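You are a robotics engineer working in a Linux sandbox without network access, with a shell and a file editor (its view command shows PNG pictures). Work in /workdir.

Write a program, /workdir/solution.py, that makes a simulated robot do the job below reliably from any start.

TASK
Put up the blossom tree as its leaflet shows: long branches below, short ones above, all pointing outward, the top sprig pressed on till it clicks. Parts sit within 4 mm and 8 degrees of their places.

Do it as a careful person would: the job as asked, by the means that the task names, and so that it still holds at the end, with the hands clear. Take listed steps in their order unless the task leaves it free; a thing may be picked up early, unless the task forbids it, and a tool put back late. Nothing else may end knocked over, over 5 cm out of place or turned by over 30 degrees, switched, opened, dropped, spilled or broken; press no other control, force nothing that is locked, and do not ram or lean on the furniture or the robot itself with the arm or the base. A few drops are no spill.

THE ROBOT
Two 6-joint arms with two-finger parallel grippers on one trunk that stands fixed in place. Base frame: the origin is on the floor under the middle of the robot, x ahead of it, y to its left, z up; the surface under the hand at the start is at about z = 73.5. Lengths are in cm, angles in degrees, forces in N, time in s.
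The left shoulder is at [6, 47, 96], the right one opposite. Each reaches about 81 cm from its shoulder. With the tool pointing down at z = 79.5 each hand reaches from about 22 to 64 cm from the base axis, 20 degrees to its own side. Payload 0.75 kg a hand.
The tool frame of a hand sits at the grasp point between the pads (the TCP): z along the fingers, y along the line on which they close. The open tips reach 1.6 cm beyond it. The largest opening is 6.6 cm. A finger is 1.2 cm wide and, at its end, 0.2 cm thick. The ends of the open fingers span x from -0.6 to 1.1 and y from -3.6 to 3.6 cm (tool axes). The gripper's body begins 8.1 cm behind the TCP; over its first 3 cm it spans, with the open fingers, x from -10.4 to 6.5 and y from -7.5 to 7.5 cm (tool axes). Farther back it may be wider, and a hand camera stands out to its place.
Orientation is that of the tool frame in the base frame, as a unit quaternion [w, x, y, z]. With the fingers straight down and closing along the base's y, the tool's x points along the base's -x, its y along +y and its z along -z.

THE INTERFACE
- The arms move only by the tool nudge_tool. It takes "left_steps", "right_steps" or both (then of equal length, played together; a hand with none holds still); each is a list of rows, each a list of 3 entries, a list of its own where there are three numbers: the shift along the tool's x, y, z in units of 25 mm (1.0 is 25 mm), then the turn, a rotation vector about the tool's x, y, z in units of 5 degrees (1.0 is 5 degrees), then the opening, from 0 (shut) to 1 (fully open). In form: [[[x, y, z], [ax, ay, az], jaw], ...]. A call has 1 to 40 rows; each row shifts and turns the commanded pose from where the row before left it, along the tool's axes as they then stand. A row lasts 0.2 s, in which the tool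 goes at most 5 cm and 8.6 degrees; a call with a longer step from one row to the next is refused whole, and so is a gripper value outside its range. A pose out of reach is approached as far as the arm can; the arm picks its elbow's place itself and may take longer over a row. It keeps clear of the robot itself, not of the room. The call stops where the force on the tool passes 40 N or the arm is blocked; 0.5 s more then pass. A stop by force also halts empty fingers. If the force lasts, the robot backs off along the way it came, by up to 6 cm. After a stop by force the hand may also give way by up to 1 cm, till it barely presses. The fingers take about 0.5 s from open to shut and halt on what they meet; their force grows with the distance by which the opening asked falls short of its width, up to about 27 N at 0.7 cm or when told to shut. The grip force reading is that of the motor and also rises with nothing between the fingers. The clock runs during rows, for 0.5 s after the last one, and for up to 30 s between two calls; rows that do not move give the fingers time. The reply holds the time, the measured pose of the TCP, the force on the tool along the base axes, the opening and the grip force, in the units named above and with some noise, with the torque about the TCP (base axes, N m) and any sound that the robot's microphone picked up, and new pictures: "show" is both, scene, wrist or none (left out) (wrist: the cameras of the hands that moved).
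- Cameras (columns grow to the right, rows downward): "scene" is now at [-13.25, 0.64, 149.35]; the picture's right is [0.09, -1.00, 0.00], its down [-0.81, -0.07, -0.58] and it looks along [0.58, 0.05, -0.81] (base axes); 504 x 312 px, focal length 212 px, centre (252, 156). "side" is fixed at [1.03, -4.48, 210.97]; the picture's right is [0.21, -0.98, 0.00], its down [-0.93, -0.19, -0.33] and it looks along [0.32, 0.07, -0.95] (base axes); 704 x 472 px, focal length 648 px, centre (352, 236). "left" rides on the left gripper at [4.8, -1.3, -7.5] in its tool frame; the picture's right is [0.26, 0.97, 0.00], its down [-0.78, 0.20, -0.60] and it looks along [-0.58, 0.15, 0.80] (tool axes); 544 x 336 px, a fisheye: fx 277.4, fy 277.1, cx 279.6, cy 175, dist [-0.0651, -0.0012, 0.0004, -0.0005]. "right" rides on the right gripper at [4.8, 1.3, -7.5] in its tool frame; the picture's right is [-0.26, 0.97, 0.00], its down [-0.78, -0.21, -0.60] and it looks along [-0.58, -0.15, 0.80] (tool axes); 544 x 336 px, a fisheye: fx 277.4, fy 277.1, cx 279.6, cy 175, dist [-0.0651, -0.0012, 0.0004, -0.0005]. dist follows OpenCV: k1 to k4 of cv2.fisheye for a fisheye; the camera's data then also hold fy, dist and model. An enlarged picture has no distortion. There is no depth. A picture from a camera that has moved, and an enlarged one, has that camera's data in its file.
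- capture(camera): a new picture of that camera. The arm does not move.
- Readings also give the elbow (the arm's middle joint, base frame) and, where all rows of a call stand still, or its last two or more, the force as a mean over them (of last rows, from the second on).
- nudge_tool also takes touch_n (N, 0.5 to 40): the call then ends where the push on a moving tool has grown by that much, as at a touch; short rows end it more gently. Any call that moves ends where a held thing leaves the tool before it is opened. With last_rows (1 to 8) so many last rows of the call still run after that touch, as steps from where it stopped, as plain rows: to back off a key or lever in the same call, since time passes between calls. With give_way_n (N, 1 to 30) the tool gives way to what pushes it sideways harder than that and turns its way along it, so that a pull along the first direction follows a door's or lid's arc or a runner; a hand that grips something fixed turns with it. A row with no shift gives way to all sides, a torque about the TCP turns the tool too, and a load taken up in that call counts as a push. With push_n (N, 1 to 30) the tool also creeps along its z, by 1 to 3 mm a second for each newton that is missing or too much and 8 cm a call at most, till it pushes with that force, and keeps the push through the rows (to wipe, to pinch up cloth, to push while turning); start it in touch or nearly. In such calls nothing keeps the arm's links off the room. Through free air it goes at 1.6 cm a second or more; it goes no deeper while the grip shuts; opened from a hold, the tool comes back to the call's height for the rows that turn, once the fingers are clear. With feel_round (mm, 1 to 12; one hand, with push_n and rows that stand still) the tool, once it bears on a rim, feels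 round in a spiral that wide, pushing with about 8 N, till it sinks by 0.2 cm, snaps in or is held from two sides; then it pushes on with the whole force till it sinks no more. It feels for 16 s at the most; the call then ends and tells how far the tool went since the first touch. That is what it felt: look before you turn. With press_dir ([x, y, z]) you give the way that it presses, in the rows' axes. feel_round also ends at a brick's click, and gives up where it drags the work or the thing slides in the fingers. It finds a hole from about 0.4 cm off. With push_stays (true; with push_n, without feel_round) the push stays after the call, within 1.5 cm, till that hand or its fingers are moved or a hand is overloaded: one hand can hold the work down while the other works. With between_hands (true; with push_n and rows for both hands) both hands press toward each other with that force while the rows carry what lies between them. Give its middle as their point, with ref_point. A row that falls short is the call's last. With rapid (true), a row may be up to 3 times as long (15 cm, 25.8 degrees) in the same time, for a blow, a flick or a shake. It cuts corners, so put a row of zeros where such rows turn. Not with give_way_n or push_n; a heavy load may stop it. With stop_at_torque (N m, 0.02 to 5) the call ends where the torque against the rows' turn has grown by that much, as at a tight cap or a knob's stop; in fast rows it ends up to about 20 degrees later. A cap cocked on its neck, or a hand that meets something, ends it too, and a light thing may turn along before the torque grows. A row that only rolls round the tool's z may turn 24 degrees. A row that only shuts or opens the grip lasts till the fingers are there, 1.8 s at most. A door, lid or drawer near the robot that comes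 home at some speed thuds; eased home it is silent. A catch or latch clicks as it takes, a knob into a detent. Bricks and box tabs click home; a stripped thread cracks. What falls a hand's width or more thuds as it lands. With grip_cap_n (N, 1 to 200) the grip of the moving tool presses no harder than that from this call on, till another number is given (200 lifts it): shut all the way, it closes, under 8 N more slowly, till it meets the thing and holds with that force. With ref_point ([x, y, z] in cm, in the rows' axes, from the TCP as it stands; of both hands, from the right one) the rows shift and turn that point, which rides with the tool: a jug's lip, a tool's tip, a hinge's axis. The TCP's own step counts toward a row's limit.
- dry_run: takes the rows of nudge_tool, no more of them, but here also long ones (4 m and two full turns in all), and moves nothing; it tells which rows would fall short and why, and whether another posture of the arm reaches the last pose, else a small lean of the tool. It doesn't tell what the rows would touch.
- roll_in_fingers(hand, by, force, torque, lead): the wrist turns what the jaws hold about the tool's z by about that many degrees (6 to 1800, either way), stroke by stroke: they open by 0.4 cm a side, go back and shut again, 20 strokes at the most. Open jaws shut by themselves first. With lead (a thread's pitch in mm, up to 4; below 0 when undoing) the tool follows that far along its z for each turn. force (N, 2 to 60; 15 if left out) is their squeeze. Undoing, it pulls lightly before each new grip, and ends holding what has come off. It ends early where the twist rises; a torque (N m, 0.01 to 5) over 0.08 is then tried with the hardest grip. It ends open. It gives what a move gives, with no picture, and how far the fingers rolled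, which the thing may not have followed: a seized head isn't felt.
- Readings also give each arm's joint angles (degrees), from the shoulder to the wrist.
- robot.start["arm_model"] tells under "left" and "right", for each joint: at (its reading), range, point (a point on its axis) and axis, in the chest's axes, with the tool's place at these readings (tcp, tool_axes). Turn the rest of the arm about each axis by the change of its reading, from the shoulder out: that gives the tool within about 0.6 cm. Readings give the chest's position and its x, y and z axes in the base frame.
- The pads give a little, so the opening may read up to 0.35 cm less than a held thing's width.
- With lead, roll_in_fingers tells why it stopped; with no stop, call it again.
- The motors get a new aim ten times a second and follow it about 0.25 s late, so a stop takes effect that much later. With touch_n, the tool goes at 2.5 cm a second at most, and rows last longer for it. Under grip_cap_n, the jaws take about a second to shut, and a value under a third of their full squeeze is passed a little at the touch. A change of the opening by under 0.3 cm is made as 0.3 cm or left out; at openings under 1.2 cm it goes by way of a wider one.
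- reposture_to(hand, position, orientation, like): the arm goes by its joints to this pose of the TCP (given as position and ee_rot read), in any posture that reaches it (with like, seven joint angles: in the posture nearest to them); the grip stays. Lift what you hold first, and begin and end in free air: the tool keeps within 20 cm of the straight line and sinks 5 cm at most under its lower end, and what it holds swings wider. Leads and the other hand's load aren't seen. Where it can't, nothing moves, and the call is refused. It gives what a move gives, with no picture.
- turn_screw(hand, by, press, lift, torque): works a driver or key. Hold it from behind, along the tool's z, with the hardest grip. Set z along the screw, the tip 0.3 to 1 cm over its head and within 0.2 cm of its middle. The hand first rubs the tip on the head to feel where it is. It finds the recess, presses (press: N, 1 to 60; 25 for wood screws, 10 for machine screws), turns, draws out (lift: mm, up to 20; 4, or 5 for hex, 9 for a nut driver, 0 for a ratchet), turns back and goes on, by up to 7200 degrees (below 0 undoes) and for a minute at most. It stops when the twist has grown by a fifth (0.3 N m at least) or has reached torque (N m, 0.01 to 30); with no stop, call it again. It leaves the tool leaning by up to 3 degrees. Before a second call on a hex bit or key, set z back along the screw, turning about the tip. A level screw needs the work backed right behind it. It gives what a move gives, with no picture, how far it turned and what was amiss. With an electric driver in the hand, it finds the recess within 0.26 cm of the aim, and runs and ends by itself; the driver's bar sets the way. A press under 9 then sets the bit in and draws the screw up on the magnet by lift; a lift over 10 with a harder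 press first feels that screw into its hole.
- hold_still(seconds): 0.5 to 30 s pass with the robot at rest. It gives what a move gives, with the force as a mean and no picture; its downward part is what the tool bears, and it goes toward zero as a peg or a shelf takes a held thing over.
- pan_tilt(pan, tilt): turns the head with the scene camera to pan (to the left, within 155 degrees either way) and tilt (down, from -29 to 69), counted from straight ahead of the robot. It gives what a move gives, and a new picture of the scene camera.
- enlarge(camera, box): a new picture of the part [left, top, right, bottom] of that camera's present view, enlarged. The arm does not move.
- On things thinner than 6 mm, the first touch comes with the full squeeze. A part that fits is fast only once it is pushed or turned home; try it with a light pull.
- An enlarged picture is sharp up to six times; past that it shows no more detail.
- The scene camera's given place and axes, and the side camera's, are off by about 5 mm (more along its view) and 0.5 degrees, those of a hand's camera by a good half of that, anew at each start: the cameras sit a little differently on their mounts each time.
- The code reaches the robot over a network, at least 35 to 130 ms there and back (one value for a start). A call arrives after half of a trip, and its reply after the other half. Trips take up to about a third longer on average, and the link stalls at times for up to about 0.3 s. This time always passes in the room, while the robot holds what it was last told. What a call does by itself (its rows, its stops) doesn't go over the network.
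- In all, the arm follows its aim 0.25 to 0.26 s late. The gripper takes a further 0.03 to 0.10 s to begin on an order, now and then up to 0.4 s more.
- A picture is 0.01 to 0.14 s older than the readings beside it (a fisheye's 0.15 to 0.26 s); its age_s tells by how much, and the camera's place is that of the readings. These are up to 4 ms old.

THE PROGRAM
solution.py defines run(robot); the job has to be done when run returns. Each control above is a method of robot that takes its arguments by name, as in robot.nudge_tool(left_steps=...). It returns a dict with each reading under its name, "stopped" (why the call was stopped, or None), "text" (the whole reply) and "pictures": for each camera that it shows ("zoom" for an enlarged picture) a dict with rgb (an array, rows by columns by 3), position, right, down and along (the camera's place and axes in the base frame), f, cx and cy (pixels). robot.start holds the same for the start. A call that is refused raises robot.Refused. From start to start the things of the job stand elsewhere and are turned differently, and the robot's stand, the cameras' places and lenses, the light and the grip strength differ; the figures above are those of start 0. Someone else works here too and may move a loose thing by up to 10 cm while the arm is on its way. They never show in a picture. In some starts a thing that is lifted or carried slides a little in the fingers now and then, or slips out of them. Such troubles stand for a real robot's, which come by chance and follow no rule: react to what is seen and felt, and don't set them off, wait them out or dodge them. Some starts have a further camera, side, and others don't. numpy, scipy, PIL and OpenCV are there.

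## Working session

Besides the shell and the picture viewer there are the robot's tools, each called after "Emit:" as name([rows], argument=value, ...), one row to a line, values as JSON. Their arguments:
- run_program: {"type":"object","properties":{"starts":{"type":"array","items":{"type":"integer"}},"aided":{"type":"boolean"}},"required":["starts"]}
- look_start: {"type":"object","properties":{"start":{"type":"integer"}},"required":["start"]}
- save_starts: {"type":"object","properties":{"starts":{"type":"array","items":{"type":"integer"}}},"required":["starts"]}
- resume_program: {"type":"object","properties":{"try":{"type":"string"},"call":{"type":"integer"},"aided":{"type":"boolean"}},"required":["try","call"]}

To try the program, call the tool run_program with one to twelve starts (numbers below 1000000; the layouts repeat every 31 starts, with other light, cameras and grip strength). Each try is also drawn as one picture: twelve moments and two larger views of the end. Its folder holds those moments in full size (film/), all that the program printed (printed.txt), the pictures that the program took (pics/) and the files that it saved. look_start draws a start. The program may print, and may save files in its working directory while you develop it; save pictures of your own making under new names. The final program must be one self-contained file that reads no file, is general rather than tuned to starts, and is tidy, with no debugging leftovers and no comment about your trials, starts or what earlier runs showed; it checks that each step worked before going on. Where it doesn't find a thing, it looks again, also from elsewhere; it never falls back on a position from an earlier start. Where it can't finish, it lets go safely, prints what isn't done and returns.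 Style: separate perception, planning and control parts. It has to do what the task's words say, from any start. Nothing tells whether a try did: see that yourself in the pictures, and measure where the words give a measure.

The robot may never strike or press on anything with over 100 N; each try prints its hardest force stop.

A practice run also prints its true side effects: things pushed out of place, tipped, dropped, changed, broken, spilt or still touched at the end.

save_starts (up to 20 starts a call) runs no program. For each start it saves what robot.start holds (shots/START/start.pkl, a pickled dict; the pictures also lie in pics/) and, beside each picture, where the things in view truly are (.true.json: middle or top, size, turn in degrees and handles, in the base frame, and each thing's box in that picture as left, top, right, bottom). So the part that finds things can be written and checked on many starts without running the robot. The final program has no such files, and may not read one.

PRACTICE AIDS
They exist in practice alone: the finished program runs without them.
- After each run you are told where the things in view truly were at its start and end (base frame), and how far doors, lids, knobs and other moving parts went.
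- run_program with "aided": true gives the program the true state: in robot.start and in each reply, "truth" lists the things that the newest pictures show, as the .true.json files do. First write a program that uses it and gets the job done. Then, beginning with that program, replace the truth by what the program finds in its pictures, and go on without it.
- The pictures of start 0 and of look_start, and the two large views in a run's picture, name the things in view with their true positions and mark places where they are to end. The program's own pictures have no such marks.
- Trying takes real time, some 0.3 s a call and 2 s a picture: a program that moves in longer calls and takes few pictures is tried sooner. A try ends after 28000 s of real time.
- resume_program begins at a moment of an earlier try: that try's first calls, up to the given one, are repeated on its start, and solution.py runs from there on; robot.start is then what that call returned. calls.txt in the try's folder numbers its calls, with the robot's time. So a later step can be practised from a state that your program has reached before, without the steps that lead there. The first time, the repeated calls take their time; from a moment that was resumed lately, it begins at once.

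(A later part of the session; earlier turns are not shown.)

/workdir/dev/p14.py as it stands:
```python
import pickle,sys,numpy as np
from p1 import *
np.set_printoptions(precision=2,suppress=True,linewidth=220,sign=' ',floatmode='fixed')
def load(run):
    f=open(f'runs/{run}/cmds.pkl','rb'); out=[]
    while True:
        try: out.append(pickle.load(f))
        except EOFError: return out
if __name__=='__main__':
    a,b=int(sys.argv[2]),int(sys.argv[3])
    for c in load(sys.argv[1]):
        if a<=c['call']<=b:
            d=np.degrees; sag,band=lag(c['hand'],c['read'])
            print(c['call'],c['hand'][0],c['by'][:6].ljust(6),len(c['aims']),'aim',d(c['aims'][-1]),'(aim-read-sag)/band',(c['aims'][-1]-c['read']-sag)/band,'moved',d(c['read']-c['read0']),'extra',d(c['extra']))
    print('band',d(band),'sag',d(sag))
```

Emit:
run_program(starts=[402,403,404,405,406,407,408,409,410,411,412,413])

```text
start 402: the program ran to its end; ended at 962 s after 546 calls; force stops 0; side effects: none; picture: runs/057_start402/film.png
truly, at the start (base frame, cm): blue glazed pot middle [59.7, -11.5, 77.1], turned 164.0 degrees; tree trunk middle [43.6, -1.3, 82.7], turned -30.0 degrees; long branch middle [34.0, 13.9, 78.8], turned 90.0 degrees; long branch middle [43.2, 13.9, 78.8], turned 90.0 degrees; long branch middle [57.1, 6.5, 77.1], turned -71.0 degrees; long branch middle [58.3, 27.1, 75.1], turned 147.0 degrees; short branch middle [30.4, -6.7, 75.9], turned 129.0 degrees; short branch middle [34.0, -34.6, 75.8], turned -158.0 degrees; short branch middle [56.2, -38.5, 75.5], turned -27.0 degrees; top sprig middle [38.4, -15.8, 75.5], turned -141.0 degrees; blossom tree work board middle [59.5, -6.0, 75.4], turned -90.0 degrees
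truly, at the end (base frame, cm): blue glazed pot middle [56.6, -11.6, 77.1], turned 176.0 degrees; tree trunk middle [56.6, -11.6, 85.0], turned -4.0 degrees; long branch middle [49.7, -3.8, 86.4], turned 131.0 degrees; long branch middle [64.4, -4.7, 87.2], turned 41.0 degrees; long branch middle [63.5, -19.4, 86.6], turned -49.0 degrees; long branch middle [48.7, -18.5, 87.4], turned -139.0 degrees; short branch middle [54.0, -17.0, 91.9], turned -114.0 degrees; short branch middle [62.5, -12.2, 91.5], turned -4.0 degrees; short branch middle [55.1, -5.8, 92.3], turned 106.0 degrees; top sprig middle [56.6, -11.3, 95.8], turned 86.0 degrees
truly, parts that move: red gift box right front ear turns from 90 (shut) to 0 (open) degrees: -0 at the start, -0 to -0 on the way, -0 at the end; red gift box left front ear turns from 90 (shut) to 0 (open) degrees: -0 at the start, -0 to -0 on the way, -0 at the end; red gift box front wall turns from 90 (shut) to 0 (open) degrees: 0 at the start, 0 to 0 on the way, 0 at the end
DONE
off 0.00/0.0 0.00/0.0 0.00/0.0 0.00/0.0 0.00/0.0 0.00/0.0 0.00/0.0 0.00/0.0 cpu 117 wall 1200

start 403: the program ran to its end; ended at 869 s after 512 calls; force stops 0; side effects: none; picture: runs/057_start403/film.png
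truly, at the start (base frame, cm): blue glazed pot middle [54.2, 0.2, 77.1], turned 177.0 degrees; tree trunk middle [38.6, 3.0, 82.9], turned -89.0 degrees; long branch middle [37.1, 28.1, 75.5], turned 93.0 degrees; long branch middle [41.1, 13.4, 75.9], turned -7.0 degrees; long branch middle [51.2, 21.4, 75.9], turned -64.0 degrees; long branch middle [60.2, 22.1, 77.1], turned -81.0 degrees; short branch middle [37.5, -11.3, 76.8], turned 83.0 degrees; short branch middle [63.4, -24.0, 75.9], turned -51.0 degrees; short branch middle [44.5, -20.7, 76.4], turned -63.0 degrees; top sprig middle [54.8, 12.1, 75.5], turned 83.0 degrees; blossom tree work board middle [62.1, 3.5, 75.4], turned -89.0 degrees
truly, at the end (base frame, cm): blue glazed pot middle [51.0, 2.6, 77.1], turned 179.0 degrees; tree trunk middle [51.0, 2.6, 85.0], turned -2.0 degrees; long branch middle [43.9, 10.2, 86.4], turned 133.0 degrees; long branch middle [58.2, -5.0, 86.6], turned -47.0 degrees; long branch middle [58.6, 9.8, 87.2], turned 43.0 degrees; long branch middle [43.5, -4.6, 87.4], turned -137.0 degrees; short branch middle [48.6, -2.8, 91.9], turned -112.0 degrees; short branch middle [57.0, 2.2, 91.5], turned -2.0 degrees; short branch middle [49.3, 8.3, 92.3], turned 108.0 degrees; top sprig middle [51.0, 2.9, 95.8], turned 93.0 degrees
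truly, parts that move: red gift box front wall turns from 90 (shut) to 0 (open) degrees: 0 at the start, 0 to 0 on the way, 0 at the end; red gift box left front ear turns from 90 (shut) to 0 (open) degrees: -0 at the start, -0 to -0 on the way, -0 at the end; red gift box right front ear turns from 90 (shut) to 0 (open) degrees: -0 at the start, -0 to -0 on the way, -0 at the end
DONE
off 0.00/0.0 0.00/0.0 0.00/0.0 0.00/0.0 0.00/0.0 0.00/0.0 0.00/0.0 0.00/0.0 cpu 134 wall 1130

start 404: the program ran to its end; ended at 976 s after 570 calls; force stops 0; side effects: none; picture: runs/057_start404/film.png
truly, at the start (base frame, cm): blue glazed pot middle [54.0, -4.1, 77.1], turned -107.0 degrees; tree trunk middle [34.8, -12.1, 79.8], turned -85.0 degrees; long branch middle [36.2, 18.9, 78.8], turned 88.0 degrees; long branch middle [45.4, 18.7, 78.8], turned 88.0 degrees; long branch middle [54.6, 18.4, 78.8], turned 88.0 degrees; long branch middle [63.8, 18.1, 78.8], turned 88.0 degrees; short branch middle [63.9, -21.5, 76.4], turned 143.0 degrees; short branch middle [38.0, -25.9, 75.5], turned 97.0 degrees; short branch middle [53.6, -19.1, 76.3], turned -93.0 degrees; top sprig middle [43.2, -11.5, 75.5], turned -108.0 degrees; blossom tree work board middle [61.1, -1.7, 75.4], turned -92.0 degrees
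truly, at the end (base frame, cm): blue glazed pot middle [54.0, -4.1, 77.1], turned -107.0 degrees; tree trunk middle [54.0, -4.1, 85.0], turned -17.0 degrees; long branch middle [49.1, 5.1, 86.4], turned 118.0 degrees; long branch middle [63.2, 0.8, 87.2], turned 28.0 degrees; long branch middle [44.8, -8.9, 87.4], turned -152.0 degrees; long branch middle [58.9, -13.3, 86.6], turned -62.0 degrees; short branch middle [50.2, -8.7, 91.9], turned -127.0 degrees; short branch middle [59.6, -6.1, 91.5], turned -17.0 degrees; short branch middle [53.9, 1.9, 92.3], turned 93.0 degrees; top sprig middle [54.0, -3.8, 95.8], turned 78.0 degrees
truly, parts that move: red gift box front wall turns from 90 (shut) to 0 (open) degrees: 0 at the start, 0 to 0 on the way, 0 at the end; red gift box right front ear turns from 90 (shut) to 0 (open) degrees: -0 at the start, -0 to -0 on the way, -0 at the end; red gift box left front ear turns from 90 (shut) to 0 (open) degrees: -0 at the start, -0 to -0 on the way, -0 at the end
DONE
off 0.00/0.0 0.00/0.0 0.00/0.0 0.00/0.0 0.00/0.0 0.00/0.0 0.00/0.0 0.00/0.0 cpu 101 wall 1192

start 405: the program ran to its end; ended at 909 s after 557 calls; force stops 0; side effects: none; picture: runs/057_start405/film.png
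truly, at the start (base frame, cm): blue glazed pot middle [53.9, 2.0, 77.1], turned -90.0 degrees; tree trunk middle [40.3, -4.2, 82.7], turned -148.0 degrees; long branch middle [32.3, 27.3, 75.5], turned 105.0 degrees; long branch middle [42.2, 25.7, 75.4], turned -69.0 degrees; long branch middle [52.9, 21.9, 78.8], turned 90.0 degrees; long branch middle [63.6, 26.9, 75.5], turned 89.0 degrees; short branch middle [38.2, -17.9, 76.4], turned 77.0 degrees; short branch middle [60.5, -26.2, 75.9], turned -84.0 degrees; short branch middle [48.6, -10.3, 76.4], turned -118.0 degrees; top sprig middle [43.7, -20.7, 75.5], turned -12.0 degrees; blossom tree work board middle [59.9, 2.0, 75.4], turned -90.0 degrees
truly, at the end (base frame, cm): blue glazed pot middle [50.2, 3.9, 77.1], turned -93.0 degrees; tree trunk middle [50.2, 3.9, 85.0], turned -92.0 degrees; long branch middle [43.1, 11.5, 87.4], turned 133.0 degrees; long branch middle [42.6, -3.3, 86.6], turned -137.0 degrees; long branch middle [57.3, -3.7, 87.2], turned -47.0 degrees; long branch middle [57.8, 11.0, 86.4], turned 43.0 degrees; short branch middle [55.9, 5.5, 92.3], turned 18.0 degrees; short branch middle [49.8, -2.1, 91.5], turned -92.0 degrees; short branch middle [44.7, 6.3, 91.9], turned 158.0 degrees; top sprig middle [49.9, 3.9, 95.8], turned 171.0 degrees
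truly, parts that move: red gift box right front ear turns from 90 (shut) to 0 (open) degrees: -0 at the start, -0 to -0 on the way, -0 at the end; red gift box front wall turns from 90 (shut) to 0 (open) degrees: 0 at the start, 0 to 0 on the way, 0 at the end; red gift box left front ear turns from 90 (shut) to 0 (open) degrees: -0 at the start, -0 to -0 on the way, -0 at the end
Setback: the trunk does not go down.
DONE
off 0.00/0.0 0.00/0.0 0.00/0.0 0.00/0.0 0.00/0.0 0.00/0.0 0.00/0.0 0.00/0.0 cpu 137 wall 1176

start 406: the program ran to its end; ended at 1083 s after 626 calls; force stops 0; side effects: none; picture: runs/057_start406/film.png
truly, at the start (base frame, cm): blue glazed pot middle [47.0, 2.4, 77.1], turned -12.0 degrees; tree trunk middle [33.6, 4.0, 82.9], turned -92.0 degrees; long branch middle [37.7, 19.9, 77.1], turned 96.0 degrees; long branch middle [41.5, 23.6, 78.8], turned 88.0 degrees; long branch middle [50.7, 23.3, 78.8], turned 88.0 degrees; long branch middle [55.8, 21.2, 77.1], turned -99.0 degrees; short branch middle [43.6, -27.8, 75.5], turned -137.0 degrees; short branch middle [62.0, -7.1, 76.4], turned -3.0 degrees; short branch middle [44.2, -19.3, 76.4], turned 2.0 degrees; top sprig middle [31.0, -6.0, 75.5], turned 63.0 degrees; blossom tree work board middle [57.1, 3.1, 75.4], turned -92.0 degrees
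truly, at the end (base frame, cm): blue glazed pot middle [47.0, 2.4, 77.1], turned -12.0 degrees; tree trunk middle [47.0, 2.4, 85.0], turned 80.0 degrees; long branch middle [38.5, -3.6, 86.4], turned -145.0 degrees; long branch middle [41.0, 10.9, 87.2], turned 125.0 degrees; long branch middle [55.5, 8.4, 86.6], turned 35.0 degrees; long branch middle [53.0, -6.1, 87.4], turned -55.0 degrees; short branch middle [48.3, 8.2, 91.5], turned 80.0 degrees; short branch middle [52.1, -0.8, 91.9], turned -30.0 degrees; short branch middle [41.1, 1.6, 92.3], turned -170.0 degrees; top sprig middle [46.8, 2.5, 95.8], turned 161.0 degrees
Setback: the trunk and its seat can't be made out together.
Setback: the right arm stopped: stopped in row 6 (right hand): the held thing left the tool; the commanded pose is now the measured one.
DONE
off 0.00/0.0 0.00/0.0 0.00/0.0 0.00/0.0 0.00/0.0 0.00/0.0 0.00/0.0 0.00/0.0 cpu 177 wall 1322

start 407: the program ran to its end; ended at 1245 s after 737 calls; force stops 0; side effects: none; picture: runs/057_start407/film.png
truly, at the start (base frame, cm): blue glazed pot middle [56.6, -32.9, 77.1], turned -120.0 degrees; tree trunk middle [43.1, -8.2, 82.9], turned -89.0 degrees; long branch middle [37.1, 8.0, 75.4], turned -99.0 degrees; long branch middle [50.0, 11.8, 78.8], turned 91.0 degrees; long branch middle [59.2, 12.0, 78.8], turned 91.0 degrees; long branch middle [68.4, 12.1, 78.8], turned 91.0 degrees; short branch middle [41.3, -20.3, 75.8], turned 41.0 degrees; short branch middle [42.0, -39.6, 75.5], turned -114.0 degrees; short branch middle [76.1, -33.9, 76.0], turned 105.0 degrees; top sprig middle [51.2, -16.2, 75.5], turned 180.0 degrees; blossom tree work board middle [66.6, -7.9, 75.4], turned -89.0 degrees
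truly, at the end (base frame, cm): blue glazed pot middle [56.6, -32.8, 77.1], turned -120.0 degrees; tree trunk middle [56.6, -32.8, 85.0], turned -120.0 degrees; long branch middle [46.6, -35.6, 86.6], turned -165.0 degrees; long branch middle [59.4, -42.9, 87.2], turned -75.0 degrees; long branch middle [66.7, -30.0, 86.4], turned 15.0 degrees; long branch middle [53.9, -22.8, 87.4], turned 105.0 degrees; short branch middle [53.0, -28.1, 91.9], turned 130.0 degrees; short branch middle [53.5, -37.9, 91.5], turned -120.0 degrees; short branch middle [62.5, -34.0, 92.3], turned -10.0 degrees; top sprig middle [56.4, -32.8, 95.8], turned 165.0 degrees
truly, parts that move: red gift box left front ear turns from 90 (shut) to 0 (open) degrees: -0 at the start, -0 to -0 on the way, -0 at the end; red gift box front wall turns from 90 (shut) to 0 (open) degrees: 0 at the start, 0 to 0 on the way, 0 at the end; red gift box right front ear turns from 90 (shut) to 0 (open) degrees: -0 at the start, -0 to -0 on the way, -0 at the end; red gift box right outer wall turns from 90 (shut) to 0 (open) degrees: 0 at the start, 0 to 0 on the way, 0 at the end
Setback: the sprig and its seat can't be made out together.
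DONE
off 0.00/0.0 0.00/0.0 0.00/0.0 0.00/0.0 0.00/0.0 0.00/0.0 0.00/0.0 0.00/0.0 cpu 152 wall 1513

start 408: the program ran to its end; ended at 924 s after 545 calls; force stops 0; side effects: none; picture: runs/057_start408/film.png
truly, at the start (base frame, cm): blue glazed pot middle [54.2, -8.7, 77.1], turned -89.0 degrees; tree trunk middle [34.9, -16.2, 82.7], turned 148.0 degrees; long branch middle [34.3, 10.8, 78.8], turned 91.0 degrees; long branch middle [44.3, 8.3, 76.5], turned 87.0 degrees; long branch middle [53.9, 16.9, 75.4], turned -100.0 degrees; long branch middle [61.9, 11.3, 78.8], turned 91.0 degrees; short branch middle [61.2, -29.9, 76.4], turned -6.0 degrees; short branch middle [42.3, -27.5, 75.9], turned -157.0 degrees; short branch middle [40.8, -39.1, 75.9], turned -108.0 degrees; top sprig middle [45.6, -11.6, 75.5], turned -23.0 degrees; blossom tree work board middle [60.2, -8.6, 75.4], turned -89.0 degrees
truly, at the end (base frame, cm): blue glazed pot middle [54.2, -8.7, 77.1], turned -89.0 degrees; tree trunk middle [54.2, -8.8, 85.0], turned 1.0 degrees; long branch middle [46.7, -1.5, 86.4], turned 136.0 degrees; long branch middle [61.7, -16.0, 86.6], turned -44.0 degrees; long branch middle [47.0, -16.3, 87.4], turned -134.0 degrees; long branch middle [61.4, -1.2, 87.2], turned 46.0 degrees; short branch middle [52.3, -3.1, 92.3], turned 111.0 degrees; short branch middle [60.2, -8.9, 91.5], turned 1.0 degrees; short branch middle [52.1, -14.3, 91.9], turned -109.0 degrees; top sprig middle [54.1, -8.5, 95.8], turned 102.0 degrees
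truly, parts that move: red gift box right front ear turns from 90 (shut) to 0 (open) degrees: -0 at the start, -0 to -0 on the way, -0 at the end; red gift box front wall turns from 90 (shut) to 0 (open) degrees: 0 at the start, 0 to 0 on the way, 0 at the end; red gift box left front ear turns from 90 (shut) to 0 (open) degrees: -0 at the start, -0 to -0 on the way, -0 at the end
DONE
off 0.00/0.0 0.00/0.0 0.00/0.0 0.00/0.0 0.00/0.0 0.00/0.0 0.00/0.0 0.00/0.0 cpu 110 wall 1145

start 409: the program ran to its end; ended at 1160 s after 639 calls; force stops 0; side effects: none; picture: runs/057_start409/film.png
truly, at the start (base frame, cm): blue glazed pot middle [48.7, -1.5, 77.1], turned -92.0 degrees; tree trunk middle [33.2, -6.0, 82.7], turned -128.0 degrees; long branch middle [29.8, 18.9, 78.8], turned 88.0 degrees; long branch middle [39.0, 18.7, 78.8], turned 88.0 degrees; long branch middle [48.2, 18.4, 78.8], turned 88.0 degrees; long branch middle [57.4, 18.1, 78.8], turned 88.0 degrees; short branch middle [42.2, -24.9, 76.4], turned 70.0 degrees; short branch middle [32.3, 9.0, 76.4], turned -148.0 degrees; short branch middle [46.7, -31.7, 75.9], turned -76.0 degrees; top sprig middle [57.8, -12.9, 75.5], turned 139.0 degrees; blossom tree work board middle [54.7, -1.7, 75.4], turned -92.0 degrees
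truly, at the end (base frame, cm): blue glazed pot middle [42.8, -4.5, 77.1], turned -96.0 degrees; tree trunk middle [42.7, -4.5, 85.0], turned -97.0 degrees; long branch middle [49.2, -12.6, 87.2], turned -52.0 degrees; long branch middle [36.3, 3.7, 87.4], turned 128.0 degrees; long branch middle [34.6, -10.9, 86.6], turned -142.0 degrees; long branch middle [50.9, 2.0, 86.4], turned 38.0 degrees; short branch middle [41.8, -10.3, 91.5], turned -97.0 degrees; short branch middle [37.5, -1.6, 91.9], turned 153.0 degrees; short branch middle [48.6, -3.3, 92.3], turned 13.0 degrees; top sprig middle [42.6, -4.2, 95.8], turned 116.0 degrees
Setback: the long and its seat can't be made out together.
Setback: the left arm stopped: stopped in row 19 (left hand): the held thing left the tool; the commanded pose is now the measured one.
DONE
off 0.00/0.0 0.00/0.0 0.00/0.0 0.00/0.0 0.00/0.0 0.00/0.0 0.00/0.0 0.00/0.0 cpu 185 wall 1418

start 410: the program ran to its end; ended at 893 s after 525 calls; force stops 0; side effects: none; picture: runs/057_start410/film.png
truly, at the start (base frame, cm): blue glazed pot middle [49.3, 2.2, 77.1], turned -176.0 degrees; tree trunk middle [32.5, 2.5, 82.7], turned 138.0 degrees; long branch middle [32.0, 17.6, 78.8], turned 87.0 degrees; long branch middle [41.2, 17.0, 78.8], turned 87.0 degrees; long branch middle [50.4, 16.5, 78.8], turned 87.0 degrees; long branch middle [59.6, 15.9, 78.8], turned 87.0 degrees; short branch middle [28.9, -21.7, 77.2], turned 84.0 degrees; short branch middle [36.0, -16.8, 76.0], turned 44.0 degrees; short branch middle [46.6, -35.5, 75.5], turned -69.0 degrees; top sprig middle [50.5, -9.6, 75.5], turned -3.0 degrees; blossom tree work board middle [56.3, -3.8, 75.4], turned -93.0 degrees
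truly, at the end (base frame, cm): blue glazed pot middle [49.3, 2.2, 77.1], turned -176.0 degrees; tree trunk middle [49.3, 2.2, 85.0], turned 94.0 degrees; long branch middle [41.4, 9.0, 87.2], turned 139.0 degrees; long branch middle [57.2, -4.6, 87.4], turned -41.0 degrees; long branch middle [42.5, -5.7, 86.4], turned -131.0 degrees; long branch middle [56.1, 10.1, 86.6], turned 49.0 degrees; short branch middle [49.1, 8.1, 91.5], turned 94.0 degrees; short branch middle [55.0, 0.3, 91.9], turned -16.0 degrees; short branch middle [43.8, -0.1, 92.3], turned -156.0 degrees; top sprig middle [49.0, 2.2, 95.8], turned 179.0 degrees
Setback: the short has moved.
DONE
off 0.00/0.0 0.00/0.0 0.00/0.0 0.00/0.0 0.00/0.0 0.00/0.0 0.00/0.0 0.00/0.0 cpu 125 wall 1116

start 411: the program ran to its end; ended at 808 s after 494 calls; force stops 0; side effects: none; picture: runs/057_start411/film.png
truly, at the start (base frame, cm): blue glazed pot middle [48.8, 1.6, 77.1], turned 136.0 degrees; tree trunk middle [34.2, 1.2, 82.9], turned -88.0 degrees; long branch middle [31.6, 21.1, 78.8], turned 92.0 degrees; long branch middle [40.8, 21.3, 78.8], turned 92.0 degrees; long branch middle [50.0, 21.6, 78.8], turned 92.0 degrees; long branch middle [64.8, 7.7, 76.0], turned -111.0 degrees; short branch middle [35.6, -18.7, 76.4], turned 13.0 degrees; short branch middle [34.6, -24.4, 75.5], turned 133.0 degrees; short branch middle [46.4, -14.7, 76.2], turned 143.0 degrees; top sprig middle [59.4, -18.4, 75.5], turned 12.0 degrees; blossom tree work board middle [57.7, 1.9, 75.4], turned -88.0 degrees
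truly, at the end (base frame, cm): blue glazed pot middle [48.8, 1.6, 77.1], turned 136.0 degrees; tree trunk middle [48.8, 1.6, 85.0], turned 47.0 degrees; long branch middle [38.4, 1.3, 86.4], turned -178.0 degrees; long branch middle [59.2, 2.0, 86.6], turned 2.0 degrees; long branch middle [48.4, 12.0, 87.2], turned 92.0 degrees; long branch middle [49.1, -8.8, 87.4], turned -88.0 degrees; short branch middle [53.0, 5.8, 91.5], turned 47.0 degrees; short branch middle [43.4, 4.2, 92.3], turned 157.0 degrees; short branch middle [51.3, -3.8, 91.9], turned -63.0 degrees; top sprig middle [48.6, 1.8, 95.8], turned 133.0 degrees
DONE
off 0.00/0.0 0.00/0.0 0.00/0.0 0.00/0.0 0.00/0.0 0.00/0.0 0.00/0.0 0.00/0.0 cpu 98 wall 1027

start 412: the program ran to its end; ended at 890 s after 518 calls; force stops 0; side effects: none; picture: runs/057_start412/film.png
truly, at the start (base frame, cm): blue glazed pot middle [51.6, 4.8, 77.1], turned 95.0 degrees; tree trunk middle [31.8, -1.6, 82.9], turned -87.0 degrees; long branch middle [28.8, 18.2, 78.8], turned 93.0 degrees; long branch middle [38.0, 18.7, 78.8], turned 93.0 degrees; long branch middle [47.2, 19.1, 78.8], turned 93.0 degrees; long branch middle [58.0, 24.4, 75.6], turned 98.0 degrees; short branch middle [60.4, -24.4, 76.4], turned 59.0 degrees; short branch middle [36.9, -33.2, 75.5], turned -39.0 degrees; short branch middle [56.6, -12.2, 76.4], turned 44.0 degrees; top sprig middle [39.5, -10.8, 75.5], turned -9.0 degrees; blossom tree work board middle [55.3, -0.4, 75.4], turned -87.0 degrees; blossom tree leaflet middle [75.2, 0.6, 87.7], turned -87.0 degrees
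truly, at the end (base frame, cm): blue glazed pot middle [51.6, 4.9, 77.1], turned 96.0 degrees; tree trunk middle [51.6, 4.9, 85.0], turned 4.0 degrees; long branch middle [43.7, 11.7, 86.4], turned 139.0 degrees; long branch middle [44.9, -3.1, 87.4], turned -131.0 degrees; long branch middle [58.4, 12.8, 87.2], turned 49.0 degrees; long branch middle [59.5, -1.9, 86.6], turned -41.0 degrees; short branch middle [49.4, 10.4, 92.3], turned 114.0 degrees; short branch middle [57.6, 5.1, 91.5], turned 4.0 degrees; short branch middle [49.8, -0.8, 91.9], turned -106.0 degrees; top sprig middle [51.6, 5.1, 95.8], turned 97.0 degrees
DONE
off 0.00/0.0 0.00/0.0 0.00/0.0 0.00/0.0 0.00/0.0 0.00/0.0 0.00/0.0 0.00/0.0 cpu 98 wall 1112

start 413: the program ran to its end; ended at 864 s after 545 calls; force stops 0; side effects: none; picture: runs/057_start413/film.png
truly, at the start (base frame, cm): blue glazed pot middle [54.8, 5.0, 77.1], turned -98.0 degrees; tree trunk middle [31.4, -9.3, 82.7], turned 86.0 degrees; long branch middle [34.4, 6.9, 76.0], turned -42.0 degrees; long branch middle [40.2, 29.9, 75.4], turned -98.0 degrees; long branch middle [48.6, 19.2, 78.8], turned 90.0 degrees; long branch middle [57.8, 19.2, 78.8], turned 90.0 degrees; short branch middle [37.5, -30.1, 75.3], turned -160.0 degrees; short branch middle [46.3, -15.7, 77.0], turned -16.0 degrees; short branch middle [46.5, -30.8, 75.5], turned 3.0 degrees; top sprig middle [53.6, -11.3, 75.5], turned -116.0 degrees; blossom tree work board middle [55.7, -0.7, 75.4], turned -90.0 degrees
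truly, at the end (base frame, cm): blue glazed pot middle [54.8, 5.0, 77.1], turned -98.0 degrees; tree trunk middle [54.8, 5.0, 85.0], turned 82.0 degrees; long branch middle [63.2, 11.3, 86.6], turned 37.0 degrees; long branch middle [46.5, -1.2, 86.4], turned -143.0 degrees; long branch middle [48.6, 13.4, 87.2], turned 127.0 degrees; long branch middle [61.1, -3.3, 87.4], turned -53.0 degrees; short branch middle [48.9, 4.0, 92.3], turned -168.0 degrees; short branch middle [55.9, 10.9, 91.5], turned 82.0 degrees; short branch middle [60.0, 2.0, 91.9], turned -28.0 degrees; top sprig middle [54.6, 5.0, 95.8], turned -178.0 degrees
DONE
off 0.00/0.0 0.00/0.0 0.00/0.0 0.00/0.0 0.00/0.0 0.00/0.0 0.00/0.0 0.00/0.0 cpu 102 wall 1092
```

```bash
cd /workdir; dev/py dev/p15.py 057; dev/py dev/p16.py 057 | head -20; show(){ n=$(grep -n "$2" runs/$1/log.txt | head -1 | cut -d: -f1); sed -n "$((n-$3)),$((n+$4))p" runs/$1/log.txt | cut -c1-190; echo; }; show 057_start405 "SETBACK" 32 3; show 057_start406 "SETBACK" 24 30
```

```text
118
0 40 9 start 0.19 end [ 0.13  0.18  0.20] calls 2.6 sat 0.0 in 0.89
40 50 21 start 0.18 end [ 0.08  0.11  0.21] calls 2.4 sat 0.05 in 0.9
50 60 28 start 0.18 end [ 0.09  0.16  0.27] calls 2.6 sat 0.0 in 0.96
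60 75 28 start 0.2 end [ 0.09  0.13  0.14] calls 2.1 sat 0.0 in 0.96
75 100 27 start 0.12 end [ 0.08  0.13  0.17] calls 1.6 sat 0.0 in 0.85
100 180 5 start 0.18 end [ 0.09  0.12  0.12] calls 2.4 sat 0.0 in 1.0
0 0.07 30 in 0.83 sat 0.0
0.07 0.12 61 in 0.97 sat 0.02
0.12 0.17 20 in 0.95 sat 0.0
0.17 0.25 6 in 0.83 sat 0.0
0.25 1 1 in 1.0 sat 0.0
[[  0.24   0.13   2.00  60.51  45.62   0.23   0.00]
 [  0.14   0.02   4.00  59.64  71.52   0.18   0.00]
 [  0.11   0.17   5.00  35.00  85.79   0.34   0.00]
 [  0.06   0.06   0.00  95.37  60.49   0.09   0.00]
 [  0.04   0.04   0.00  92.18  64.29   0.18   0.00]
 [  0.07   0.07   0.00  85.91  72.61   0.21   0.00]
 [  0.21   0.06   3.00  88.48  71.80   0.28   0.00]
 [  0.26   0.08   4.00  41.78  76.79   0.81   0.00]
 [  0.18   0.04   2.00  49.37  54.18   0.28   0.00]]
87
0 35 1 3 mean [-0.01 -0.33 -0.06 -0.19 -0.05  0.28] sd [ 0.09  0.12  0.12  0.10  0.08  0.06] noise [ 0.08  0.24  0.46  0.09  0.35  0.18] radial [ 0.01  0.01  0.05]
35 42 1 7 mean [-0.03 -0.13 -0.17 -0.16 -0.03  0.24] sd [ 0.10  0.34  0.49  0.16  0.29  0.29] noise [ 0.03  0.07  0.20  0.14  0.17  0.20] radial [ 0.02  0.06  0.03]
42 50 -1 2 mean [-0.09  0.01  0.04  0.28 -0.03 -0.22] sd [ 0.01  0.01  0.05  0.51  0.20  0.33] noise [ 0.02  0.21  0.34  0.72  0.10  0.74] radial [-0.01  0.01  0.05]
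42 50 1 11 mean [-0.04  0.10 -0.30  0.00  0.17  0.05] sd [ 0.08  0.24  0.47  0.17  0.22  0.22] noise [ 0.06  0.15  0.27  0.12  0.23  0.13] radial [ 0.05  0.07  0.04]
50 60 1 20 mean [-0.06  0.07 -0.17  0.00  0.07  0.08] sd [ 0.07  0.09  0.19  0.13  0.11  0.16] noise [ 0.06  0.14  0.24  0.13  0.20  0.15] radial [ 0.03  0.04  0.05]
60 75 -1 2 mean [-0.07  0.11 -0.21  0.07  0.05 -0.01] sd [ 0.04  0.11  0.23  0.14  0.12  0.33] noise [ 0.03  0.09  0.09  0.04  0.10  0.02] radial [ 0.05  0.06  0.02]
60 75 1 19 mean [-0.07  0.07 -0.08 -0.03  0.04  0.12] sd [ 0.07  0.10  0.20  0.14  0.14  0.20] noise [ 0.05  0.12  0.24  0.14  0.20  0.18] radial [ 0.02  0.05  0.06]
75 100 -1 6 mean [-0.08  0.02 -0.06 -0.10  0.02  0.09] sd [ 0.11  0.11  0.15  0.18  0.10  0.20] noise [ 0.08  0.06  0.08  0.21  0.16  0.15] radial [ 0.02  0.05  0.03]
75 100 1 11 mean [-0.10  0.01 -0.06 -0.03  0.02  0.07] sd [ 0.05  0.11  0.22  0.26  0.11  0.27] noise [ 0.05  0.11  0.16  0.17  0.15  0.22] radial [ 0.01  0.07  0.05]
100 180 -1 3 mean [-0.00  0.08 -0.28  0.09  0.04  0.04] sd [ 0.09  0.05  0.03  0.16  0.05  0.24] noise [ 0.03  0.08  0.03  0.16  0.10  0.06] radial [ 0.11  0.01  0.01]
100 180 1 2 mean [-0.15  0.07 -0.05  0.22 -0.01 -0.30] sd [ 0.00  0.01  0.01  0.05  0.09  0.00] noise [ 0.05  0.09  0.15  0.38  0.15  0.30] radial [ 0.02  0.01  0.06]
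since 0 10 3 [ 0.05  0.04]
since 10 30 84 [ 0.03  0.06]
since 30 60 0 [ nan  nan]
since 60 120 0 [ nan  nan]
since 120 250 0 [ nan  nan]
since 250 999 0 [ nan  nan]
[[ 45.00   0.08   0.68  -1.51   0.39   0.60  -0.46   0.23  14.00   1.00 412.00   0.00]]
[82 177s]  anchor left [-0.04  0.11 -0.09  0.21  0.24 -0.41]
[88 186s]  obs l:tr 16/93 r:tr 49/71 s:tr 25/33 l:po 0/23 r:po 61/91 s:po 86/99 -> trunk LOST pot 0.14cm 0.4d 
[88 186s]  obs l:tr 14/90 r:tr 19/69 s:tr 13/31 l:po 0/23 r:po 52/94 s:po 86/99 -> trunk LOST pot 0.11cm 0.1d 
[88 186s]  offset [-0.08 -0.11  3.57] [-0.5  0.3 -0.1] F [-4.0, 4.5, 0.4]
[92 192s]  obs l:tr 86/97 r:tr 3/39 s:tr 4/37 l:po 1/23 r:po 66/72 s:po 83/98 -> trunk LOST pot 0.09cm 0.1d 
[92 192s]  obs l:tr 13/92 r:tr 15/40 s:tr 18/34 l:po 1/23 r:po 66/72 s:po 83/98 -> trunk LOST pot 0.09cm 0.1d 
[92 192s]  offset [-0.   -0.2   3.57] [-0.5  0.3 -0.2] F [-3.4, 3.5, -0.9]
[96 201s]  obs l:tr 87/96 r:tr 10/47 s:tr 4/36 l:po 0/23 r:po 61/68 s:po 35/48 -> trunk 0.01cm 0.2d  pot 0.03cm 0.2d 
[96 201s]  offset [ 0.07 -0.2   3.57] [-0.5  0.4 -0.4] F [-2.5, 1.3, 0.0]
[96 201s]  fix trunk 
[96 201s]   enter trunk 
[100 203s]    obs l:tr 88/96 r:tr 10/48 s:tr 4/32 l:po 0/24 r:po 60/67 s:po 33/45 -> trunk 0.00cm 0.0d  pot 0.02cm 0.0d 
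[100 203s]    offset [-0.01 -0.03  3.27] [ 0.1  0.3 -0.5] F [4.0, -5.5, -1.0]
[101 206s]    settle 0.01 0.2d -> 0.01 0.2d in 0
[105 208s]    obs l:tr 89/99 r:tr 9/48 s:tr 5/28 l:po 1/26 r:po 60/67 s:po 32/39 -> trunk 0.00cm 0.0d  pot 0.03cm 0.0d 
[105 208s]    offset [-0.05  0.15  2.21] [ 0.3  0.3 -0. ] F [1.1, -1.4, 2.4]
[106 211s]   slide push_home [-2.29 -0.01 -0.72] 2.5d F [-1.1, 1.5, 10.5]
[109 211s]   obs l:tr 33/97 r:tr 15/58 s:tr 10/27 l:po 0/25 r:po 60/67 s:po 29/37 -> trunk LOST pot 0.01cm 0.0d 
[109 211s]   obs l:tr 25/100 r:tr 6/54 s:tr 10/26 l:po 0/25 r:po 60/67 s:po 28/37 -> trunk LOST pot 0.01cm 0.0d 
[109 211s]   offset [0.4  1.07 2.23] [ 2.4 -0.6 -0.1] F [-1.1, 1.5, 10.5]
[110 216s]   slide push_home [-2.55  0.02 -0.75] 2.7d F [0.9, -1.6, 11.3]
[113 216s]   obs l:tr 34/96 r:tr 24/49 s:tr 11/28 l:po 1/25 r:po 60/67 s:po 29/38 -> trunk LOST pot 0.01cm 0.0d 
[113 216s]   obs l:tr 33/96 r:tr 15/57 s:tr 11/27 l:po 0/25 r:po 60/67 s:po 29/38 -> trunk LOST pot 0.01cm 0.0d 
[113 216s]   offset [0.52 1.18 2.23] [ 2.5 -1.1 -0.3] F [0.9, -1.6, 11.3]
[114 221s]   slide push_home [-2.82 -0.02 -0.9 ] 2.8d F [-3.0, 3.5, 12.4]
[117 221s]   obs l:tr 33/96 r:tr 14/56 s:tr 10/27 l:po 0/25 r:po 60/67 s:po 28/38 -> trunk LOST pot 0.01cm 0.0d 
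[117 221s]   obs l:tr 31/92 r:tr 16/57 s:tr 9/27 l:po 0/24 r:po 60/67 s:po 28/38 -> trunk LOST pot 0.01cm 0.0d 
[117 221s]   offset [0.6  1.2  2.24] [ 2.6 -1.2 -0.2] F [-3.0, 3.5, 12.4]
[117 221s]   part_from trunk 
[118 226s]    slide part_from [ 0.42 -0.02  0.19] 0.6d F [0.2, 0.1, -5.6]
[120 226s]    obs r:tr 30/47 s:tr 12/26 r:po 60/67 s:po 34/42 -> trunk 0.46cm 2.3d  pot 0.03cm 0.1d 
[120 226s]    offset [0.18 0.89 4.27] [ 0.8  0.9 -0.1] F [0.2, 0.1, -5.6]
[120 226s]   SETBACK the trunk does not go down
[120 226s] stand_clear
[121 228s]  shut left 2.15 29.5
[121 228s]  retreat right

[100 226s] ---- step trunk cpu 56
[100 226s] seats [0.   0.31 1.03 0.35]
[100 226s] best_put 2.3
[100 226s] insert trunk  [ 42  36  62  18  58 -35]
[100 226s]  anchor left [ 0.04  0.23 -0.52 -0.08  0.28  0.  ]
[106 240s]  obs l:tr 91/101 r:tr 26/74 s:tr 43/100 l:po 5/54 r:po 40/91 s:po 64/112 -> trunk 0.04cm 0.3d  pot LOST
[106 240s]  obs l:tr 90/101 r:tr 28/74 s:tr 30/101 l:po 4/55 r:po 42/89 s:po 50/114 -> trunk LOST pot LOST
[106 240s]  offset [-0.19  0.17  3.46] [ 0.5  0.6 -0.1] F [6.7, -6.6, -3.1]
[110 245s]  obs l:tr 92/100 r:tr 12/33 s:tr 80/99 l:po 12/54 r:po 80/100 s:po 69/121 -> trunk 0.09cm 0.5d  pot 0.53cm 0.9d 
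[110 245s]  offset [0.3  0.31 3.24] [ 1.3  1.2 -0.5] F [6.3, -5.3, -1.4]
[110 245s]  fix trunk 
[110 245s]   enter trunk 
[114 248s]    obs l:tr 92/102 r:tr 16/37 s:tr 80/98 l:po 20/57 r:po 79/100 s:po 54/121 -> trunk 0.03cm 0.1d  pot LOST
[114 248s]    obs l:tr 94/102 r:tr 16/38 s:tr 79/99 l:po 16/54 r:po 51/100 s:po 30/113 -> trunk 0.03cm 0.1d  pot LOST
[114 248s]    offset [-0.12  0.23  3.06] [0.4 0.1 0.2] F [9.7, -8.6, -1.2]
[118 253s]    obs l:tr 93/101 r:tr 11/34 s:tr 82/101 l:po 10/55 r:po 26/91 s:po 33/114 -> trunk 0.02cm 0.0d  pot LOST
[118 253s]    obs l:tr 93/101 r:tr 3/34 s:tr 81/100 l:po 10/45 r:po 36/91 s:po 26/107 -> trunk 0.02cm 0.0d  pot LOST
[118 253s]    offset [-0.19  0.22  3.13] [0.4 0.2 0.2] F [4.5, -4.7, -2.6]
[122 259s]    obs l:tr 91/100 r:tr 15/33 s:tr 81/101 l:po 17/52 r:po 73/101 s:po 56/121 -> trunk 0.01cm 0.1d  pot LOST
[122 259s]    obs l:tr 92/100 r:tr 14/33 s:tr 80/101 l:po 16/52 r:po 72/102 s:po 56/121 -> trunk 0.01cm 0.1d  pot LOST
[122 259s]    offset [-0.17  0.19  3.23] [0.3 0.  0.1] F [4.7, -3.8, -2.2]
[127 275s]    obs l:tr 93/101 r:tr 5/55 s:tr 79/96 l:po 8/53 r:po 39/70 s:po 19/48 -> trunk 0.02cm 0.0d  pot LOST
[127 275s]    obs l:tr 93/101 r:tr 5/55 s:tr 79/96 l:po 7/54 r:po 36/69 s:po 19/48 -> trunk 0.02cm 0.0d  pot LOST
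[127 275s]    offset [-0.22  0.1   3.43] [0.2 0.  0.1] F [2.3, -2.9, -2.4]
[127 275s]    SETBACK the trunk and its seat can't be made out together
[127 275s]   part_from trunk 
[131 278s]    obs l:tr 92/100 r:tr 6/49 s:tr 78/95 l:po 8/55 r:po 41/72 s:po 13/46 -> trunk 0.16cm 0.0d  pot LOST
[131 278s]    obs l:tr 37/106 r:tr 10/54 s:tr 43/100 l:po 10/54 r:po 25/76 s:po 11/47 -> trunk LOST pot LOST
[131 278s]    offset [-0.3   0.04  4.04] [ 0.1  0.1 -0.2] F [0.5, -0.3, -5.0]
[131 278s] stand_clear
[132 281s]  shut left 2.16 25.8
[132 281s]  retreat right
[132 281s]  retreat left
[132 281s]  park right
[133 288s]  anchor left [-0.06 -0.36 -0.01  0.32 -0.16 -0.22]
[135 296s] survey
[145 297s]  obs s:po 100/129 -> pot 0.30cm 2.2d 
[145 297s]  parts sp[53 19]/37? sure 7 of 8
[145 297s] ---- step trunk cpu 69
[145 297s] measure trunk
[147 297s]  obs l:tr 27/109 s:tr 104/126 -> trunk 0.40cm 0.4d 
[147 297s] seats [0.09 0.01 0.83 0.  ]
[147 297s] best_put 3.8
[147 297s] takes 5.3
[147 297s] insert trunk  [ 57  48  41 -31  83  78]
[147 297s]  anchor left [ 0.05  0.    0.   -0.03 -0.11  0.2 ]
[153 310s]  obs l:tr 96/100 r:tr 13/50 s:tr 52/67 l:po 22/55 r:po 41/75 s:po 109/121 -> trunk 0.16cm 0.2d  pot 0.09cm 2.2d 
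[153 310s]  offset [0.14 0.28 3.66] [-1.8 -0.2 -0.1] F [1.6, -1.7, 0.8]
[153 310s]  fix trunk 
[153 310s]   enter trunk 
[157 313s]    obs l:tr 96/100 r:tr 13/54 s:tr 58/76 l:po 33/57 r:po 38/74 s:po 110/120 -> trunk 0.05cm 0.1d  pot 0.06cm 0.2d 
[157 313s]    offset [0.14 0.08 3.01] [ 0.  -0.4 -0.1] F [-8.6, 12.7, -2.6]
[160 319s]    force left [7.6, -15.0, -1.1] settle
[161 320s]    force left [8.8, -15.1, -0.1] settle
[163 324s]    force left [8.7, -15.4, 0.4] settle
/workdir/dev/p16.py:25: RuntimeWarning: Mean of empty slice.
  k=(R[:,15]>=lo)&(R[:,15]<hi); print('since',lo,hi,k.sum(),np.array([R[k,13].mean(),R[k,13].std()]))
numpy/_core/_methods.py:144: RuntimeWarning: invalid value encountered in scalar divide
  ret = ret.dtype.type(ret / rcount)
numpy/_core/_methods.py:222: RuntimeWarning: Degrees of freedom <= 0 for slice
  ret = _var(a, axis=axis, dtype=dtype, out=out, ddof=ddof,
numpy/_core/_methods.py:180: RuntimeWarning: invalid value encountered in divide
  arrmean = um.true_divide(arrmean, div, out=arrmean,
numpy/_core/_methods.py:214: RuntimeWarning: invalid value encountered in scalar divide
  ret = ret.dtype.type(ret / rcount)
```

```bash
cd /workdir && sed -n '/def observe(/,/def track(/p' src/j_eyes.py; sed -n 1,75p runs/057_start405/log.txt | cut -c1-170; ls runs/057_start405/ov | sed -n 25,45p | tr '\n' ' '
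```

```text
    def observe(self, views, *bodies):
        """Refine the poses of bodies from views; returns those that were found where they were thought to be."""
        room = self.room
        if not views:
            return []
        for body in bodies:
            body.form = body.model
            if body.model is SPRIG and body.hand:
                body.form = SPRIG.squeezed(room.belief.value[body][1, :3], min((room.openings[body.hand] + 0.1) / CAP_WIDTH, 1))
        screens = {body: self.screens(views, [body]) for body in bodies}
        guesses = {body: self.near(room.belief, views, body, screens[body]) for body in bodies}
        pairs = [(view, body, hides) for body in bodies for view, hides in zip(views, screens[body])]
        while pairs:
            belief, lengths = room.belief.trace(pairs, guesses)
            good = (lengths[:, 0] > 0.35 * lengths[:, 1]) & (lengths[:, 0] > 1)
            for body in bodies:
                own = np.array([pair[1] is body for pair in pairs])
                matched, open_ = lengths[own].sum(0)
                good &= ~own | (matched > max(GOOD_MATCH * open_, LEAST_EDGE[body.model.name]))
            if good.all():
                room.belief = belief
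                break
            pairs = [pair for pair, keep in zip(pairs, good) if keep]
        return [body for body in bodies if any(pair[1] is body for pair in pairs)]

    def track(self, views, doubts):
[0 0s] anchor left [0. 0. 0. 0. 0. 0.]
[2 4s] anchor right [0. 0. 0. 0. 0. 0.]
[4 8s] survey
[14 9s]  obs s:po 96/118 -> pot 0.07cm 0.2d 
[14 9s]  obs s:tr 109/130 -> trunk 0.09cm 0.1d 
[14 9s]  parts lo[43 26]/28? lo[33 27]/49? lo[64 27]/34? sh[ 39 -17]/127? lo[55 22]/4? sp[ 44 -20]/93? sh[ 50 -10]/126? sp[ 60 -26]/85? sure 0 of 8
[14 9s] ---- step trunk cpu 7
[16 22s] obs l:tr 121/136 -> trunk 0.14cm 0.2d 
[18 25s] obs l:tr 128/143 -> trunk 0.47cm 0.1d 
[20 28s] obs l:tr 100/120 -> trunk 0.11cm 0.1d 
[22 35s] obs l:po 107/114 -> pot 0.34cm 0.2d 
[24 38s] obs l:tr 121/140 -> trunk 0.13cm 0.2d 
[24 38s] park left
[27 46s] obs r:tr 36/133 -> trunk LOST
[27 46s] obs r:tr 116/132 -> trunk 0.16cm 0.7d 
[29 50s] obs r:tr 125/151 -> trunk 0.12cm 0.2d 
[31 54s] obs r:tr 114/128 -> trunk 0.06cm 0.2d 
[33 61s] obs r:po 72/79 -> pot 0.34cm 0.4d 
[35 64s] obs r:tr 116/127 -> trunk 0.05cm 0.1d 
[35 64s] park right
[36 71s] inspect sprig
[40 79s]  parts sp[ 60 -26]/85? sure 0 of 8
[40 79s] inspect sprig
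[44 88s]  parts sh[ 61 -27]/134 sure 1 of 8
[44 88s] inspect sprig
[48 96s]  parts sp[ 44 -22]/92 sh[ 39 -19]/127 sure 3 of 8
[48 96s] inspect short
[52 105s]  parts sh[ 49 -11]/127 sure 4 of 8
[52 105s] inspect trunk
[56 115s]  obs r:tr 109/134 r:tr 108/123 -> trunk 0.06cm 0.1d 
[56 115s] inspect long
[60 123s]  parts lo[54 21]/1 sure 5 of 8
[60 123s] inspect long
[64 134s]  parts lo[44 25]/29 sure 6 of 8
[64 134s] inspect long
[68 144s]  parts lo[65 26]/36 sure 7 of 8
[68 144s] inspect long
[72 155s]  parts lo[33 27]/50 sure 8 of 8
[72 155s] seats [0.   0.34 2.09 0.4 ]
[72 155s] pick_up trunk left site0 cost 0.8
[72 155s]  anchor left [ 0.09  0.01  0.08 -0.06  0.01 -0.02]
[75 167s]  obs l:tr 114/128 -> trunk 0.49cm 1.5d 
[76 169s]  settle 0.07 0.3d -> 0.07 0.3d in 0
[77 171s]  slide come_up [ 0.08  0.07 -0.03] 0.3d F [-3.2, 6.3, 2.9]
[78 174s]  shut left 2.18 12.1
[79 175s]  shut left 2.15 30.0
[80 177s]  slide pick_up [ 0.55 -0.08  0.23] 0.6d F [1.8, -0.4, -4.5]
[80 177s]  measure trunk
[82 177s]   obs l:tr 89/101 s:tr 39/89 -> trunk 0.64cm 2.7d 
[82 177s] ---- step trunk cpu 44
[82 177s] seats [0.   0.33 2.09 0.22]
[82 177s] best_put 1.9
[82 177s] insert trunk  [  53   40   68  113  -36 -100]
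[82 177s]  anchor left [-0.04  0.11 -0.09  0.21  0.24 -0.41]
[88 186s]  obs l:tr 16/93 r:tr 49/71 s:tr 25/33 l:po 0/23 r:po 61/91 s:po 86/99 -> trunk LOST pot 0.14cm 0.4d 
[88 186s]  obs l:tr 14/90 r:tr 19/69 s:tr 13/31 l:po 0/23 r:po 52/94 s:po 86/99 -> trunk LOST pot 0.11cm 0.1d 
[88 186s]  offset [-0.08 -0.11  3.57] [-0.5  0.3 -0.1] F [-4.0, 4.5, 0.4]
[92 192s]  obs l:tr 86/97 r:tr 3/39 s:tr 4/37 l:po 1/23 r:po 66/72 s:po 83/98 -> trunk LOST pot 0.09cm 0.1d 
[92 192s]  obs l:tr 13/92 r:tr 15/40 s:tr 18/34 l:po 1/23 r:po 66/72 s:po 83/98 -> trunk LOST pot 0.09cm 0.1d 
[92 192s]  offset [-0.   -0.2   3.57] [-0.5  0.3 -0.2] F [-3.4, 3.5, -0.9]
[96 201s]  obs l:tr 87/96 r:tr 10/47 s:tr 4/36 l:po 0/23 r:po 61/68 s:po 35/48 -> trunk 0.01cm 0.2d  pot 0.03cm 0.2d 
[96 201s]  offset [ 0.07 -0.2   3.57] [-0.5  0.4 -0.4] F [-2.5, 1.3, 0.0]
[96 201s]  fix trunk 
[96 201s]   enter trunk 
[100 203s]    obs l:tr 88/96 r:tr 10/48 s:tr 4/32 l:po 0/24 r:po 60/67 s:po 33/45 -> trunk 0.00cm 0.0d  pot 0.02cm 0.0d 
[100 203s]    offset [-0.01 -0.03  3.27] [ 0.1  0.3 -0.5] F [4.0, -5.5, -1.0]
[101 206s]    settle 0.01 0.2d -> 0.01 0.2d in 0
[105 208s]    obs l:tr 89/99 r:tr 9/48 s:tr 5/28 l:po 1/26 r:po 60/67 s:po 32/39 -> trunk 0.00cm 0.0d  pot 0.03cm 0.0d 
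[105 208s]    offset [-0.05  0.15  2.21] [ 0.3  0.3 -0. ] F [1.1, -1.4, 2.4]
[106 211s]   slide push_home [-2.29 -0.01 -0.72] 2.5d F [-1.1, 1.5, 10.5]
[109 211s]   obs l:tr 33/97 r:tr 15/58 s:tr 10/27 l:po 0/25 r:po 60/67 s:po 29/37 -> trunk LOST pot 0.01cm 0.0d 
[109 211s]   obs l:tr 25/100 r:tr 6/54 s:tr 10/26 l:po 0/25 r:po 60/67 s:po 28/37 -> trunk LOST pot 0.01cm 0.0d 
[109 211s]   offset [0.4  1.07 2.23] [ 2.4 -0.6 -0.1] F [-1.1, 1.5, 10.5]
[110 216s]   slide push_home [-2.55  0.02 -0.75] 2.7d F [0.9, -1.6, 11.3]
[113 216s]   obs l:tr 34/96 r:tr 24/49 s:tr 11/28 l:po 1/25 r:po 60/67 s:po 29/38 -> trunk LOST pot 0.01cm 0.0d 
0088_trunk_pot.jpg 0092_trunk_pot.jpg 0096_trunk_pot.jpg 0100_trunk_pot.jpg 0105_trunk_pot.jpg 0109_trunk_pot.jpg 0113_trunk_pot.jpg 0117_trunk_pot.jpg 0120_trunk_pot.jpg 0134_parts.jpg 0134_pot.jpg 0136_trunk.jpg 0142_trunk_pot.jpg 0146_trunk_pot.jpg 0153_trunk_pot.jpg 0159_pot.jpg 0159_trunk.jpg 0163_trunk.jpg 0174_trunk_pot.jpg 0177_long.jpg 0184_long.jpg 
```

```bash
cd /workdir && cat > dev/ovm.py <<'E'
import sys,cv2,glob,numpy as np
ims=[cv2.imread(glob.glob(f'runs/{sys.argv[1]}/ov/{int(n):04d}_*')[0]) for n in sys.argv[2:]]
W=max(i.shape[1] for i in ims); ims=[cv2.copyMakeBorder(i,0,4,0,W-i.shape[1],cv2.BORDER_CONSTANT) for i in ims]
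cv2.imwrite('/tmp/a.png',np.vstack(ims))
E
dev/py dev/ovm.py 057_start405 82 88 92 105; sed -n '/def near(/,/def observe(/p' src/j_eyes.py; sed -n '/def best_fit(/,/def near(/p' src/j_eyes.py
```

```text
    def near(self, belief, views, body, screens):
        """The best pose for a body within its doubt."""
        model, T = body.form, belief.place(body, views[-1].joints)
        middle, A = apply(T, model.shape.middle), belief.sway(views[-1], body)
        doubt = A @ belief.cov @ A.T + np.diag(spread(0.06, 0.4) ** 2)
        firmness = np.linalg.inv(doubt)

        def prior(poses):
            d = np.c_[apply(poses, [model.shape.middle])[:, 0] - middle, rotvec(poses[:, :3, :3] @ T[:3, :3].T)]
            return -0.4 * np.sqrt(np.einsum("ni,ij,nj->n", d, firmness, d) + 4)

        fit = self.best_fit(views, [(model, T)], screens, prior)
        if fit[3][0] < CLOSE_MATCH * fit[3][1]:
            for view, camera in self.shots(views):
                view.uncover()
                view.cover(self.fronts(view, [body]), camera, apply(inv(camera), middle)[2] - 1, -0.05)
            steps = RANDOM.multivariate_normal(np.zeros(6), doubt, 2000) * RANDOM.uniform(0, 2, (2000, 1))
            poses = jiggle(np.repeat(T[None], len(steps), 0), model.shape.middle, steps)
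            poses, _ = climb(model, self.shots(views), poses, prior, np.minimum(np.sqrt(np.diag(doubt)), spread(0.5, 9)), 15)
            fit = max(fit, self.best_fit(views, [(model, guess) for guess in poses[:3]], screens, prior), key=lambda fit: fit[0])
        return fit[2]

    def observe(self, views, *bodies):
    def best_fit(self, views, guesses, screens, prior=None):
        """Of guesses (model, pose), the one whose edges and colours suit best: score, model, pose, and edge lengths."""
        shots, fits = self.shots(views), []
        for model, T in guesses:
            T, (matched, open_) = snap(model, shots, T, screens)
            score = agreement(model, shots, T[None], 0.15)[0] + 0.5 * matched - 0.15 * open_ + (prior or self.gravity(model))(T[None])[0]
            fits.append((score, model, T, np.array([matched, open_])))
        return max(fits, key=lambda fit: fit[0])

    def polish(self, views, fit, screens):
        """Try small changes of a fit whose edges don't suit closely."""
        for _ in range(3):
            _, model, T, (matched, open_) = fit
            if matched < CLOSE_MATCH * open_:
                tried = jiggle(np.repeat(T[None], 6, 0), model.shape.middle, RANDOM.normal(size=(6, 6)) * spread(0.2, 3))
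                fit = max(fit, self.best_fit(views, [(model, guess) for guess in tried], screens), key=lambda fit: fit[0])
        return fit

    def near(self, belief, views, body, screens):
```

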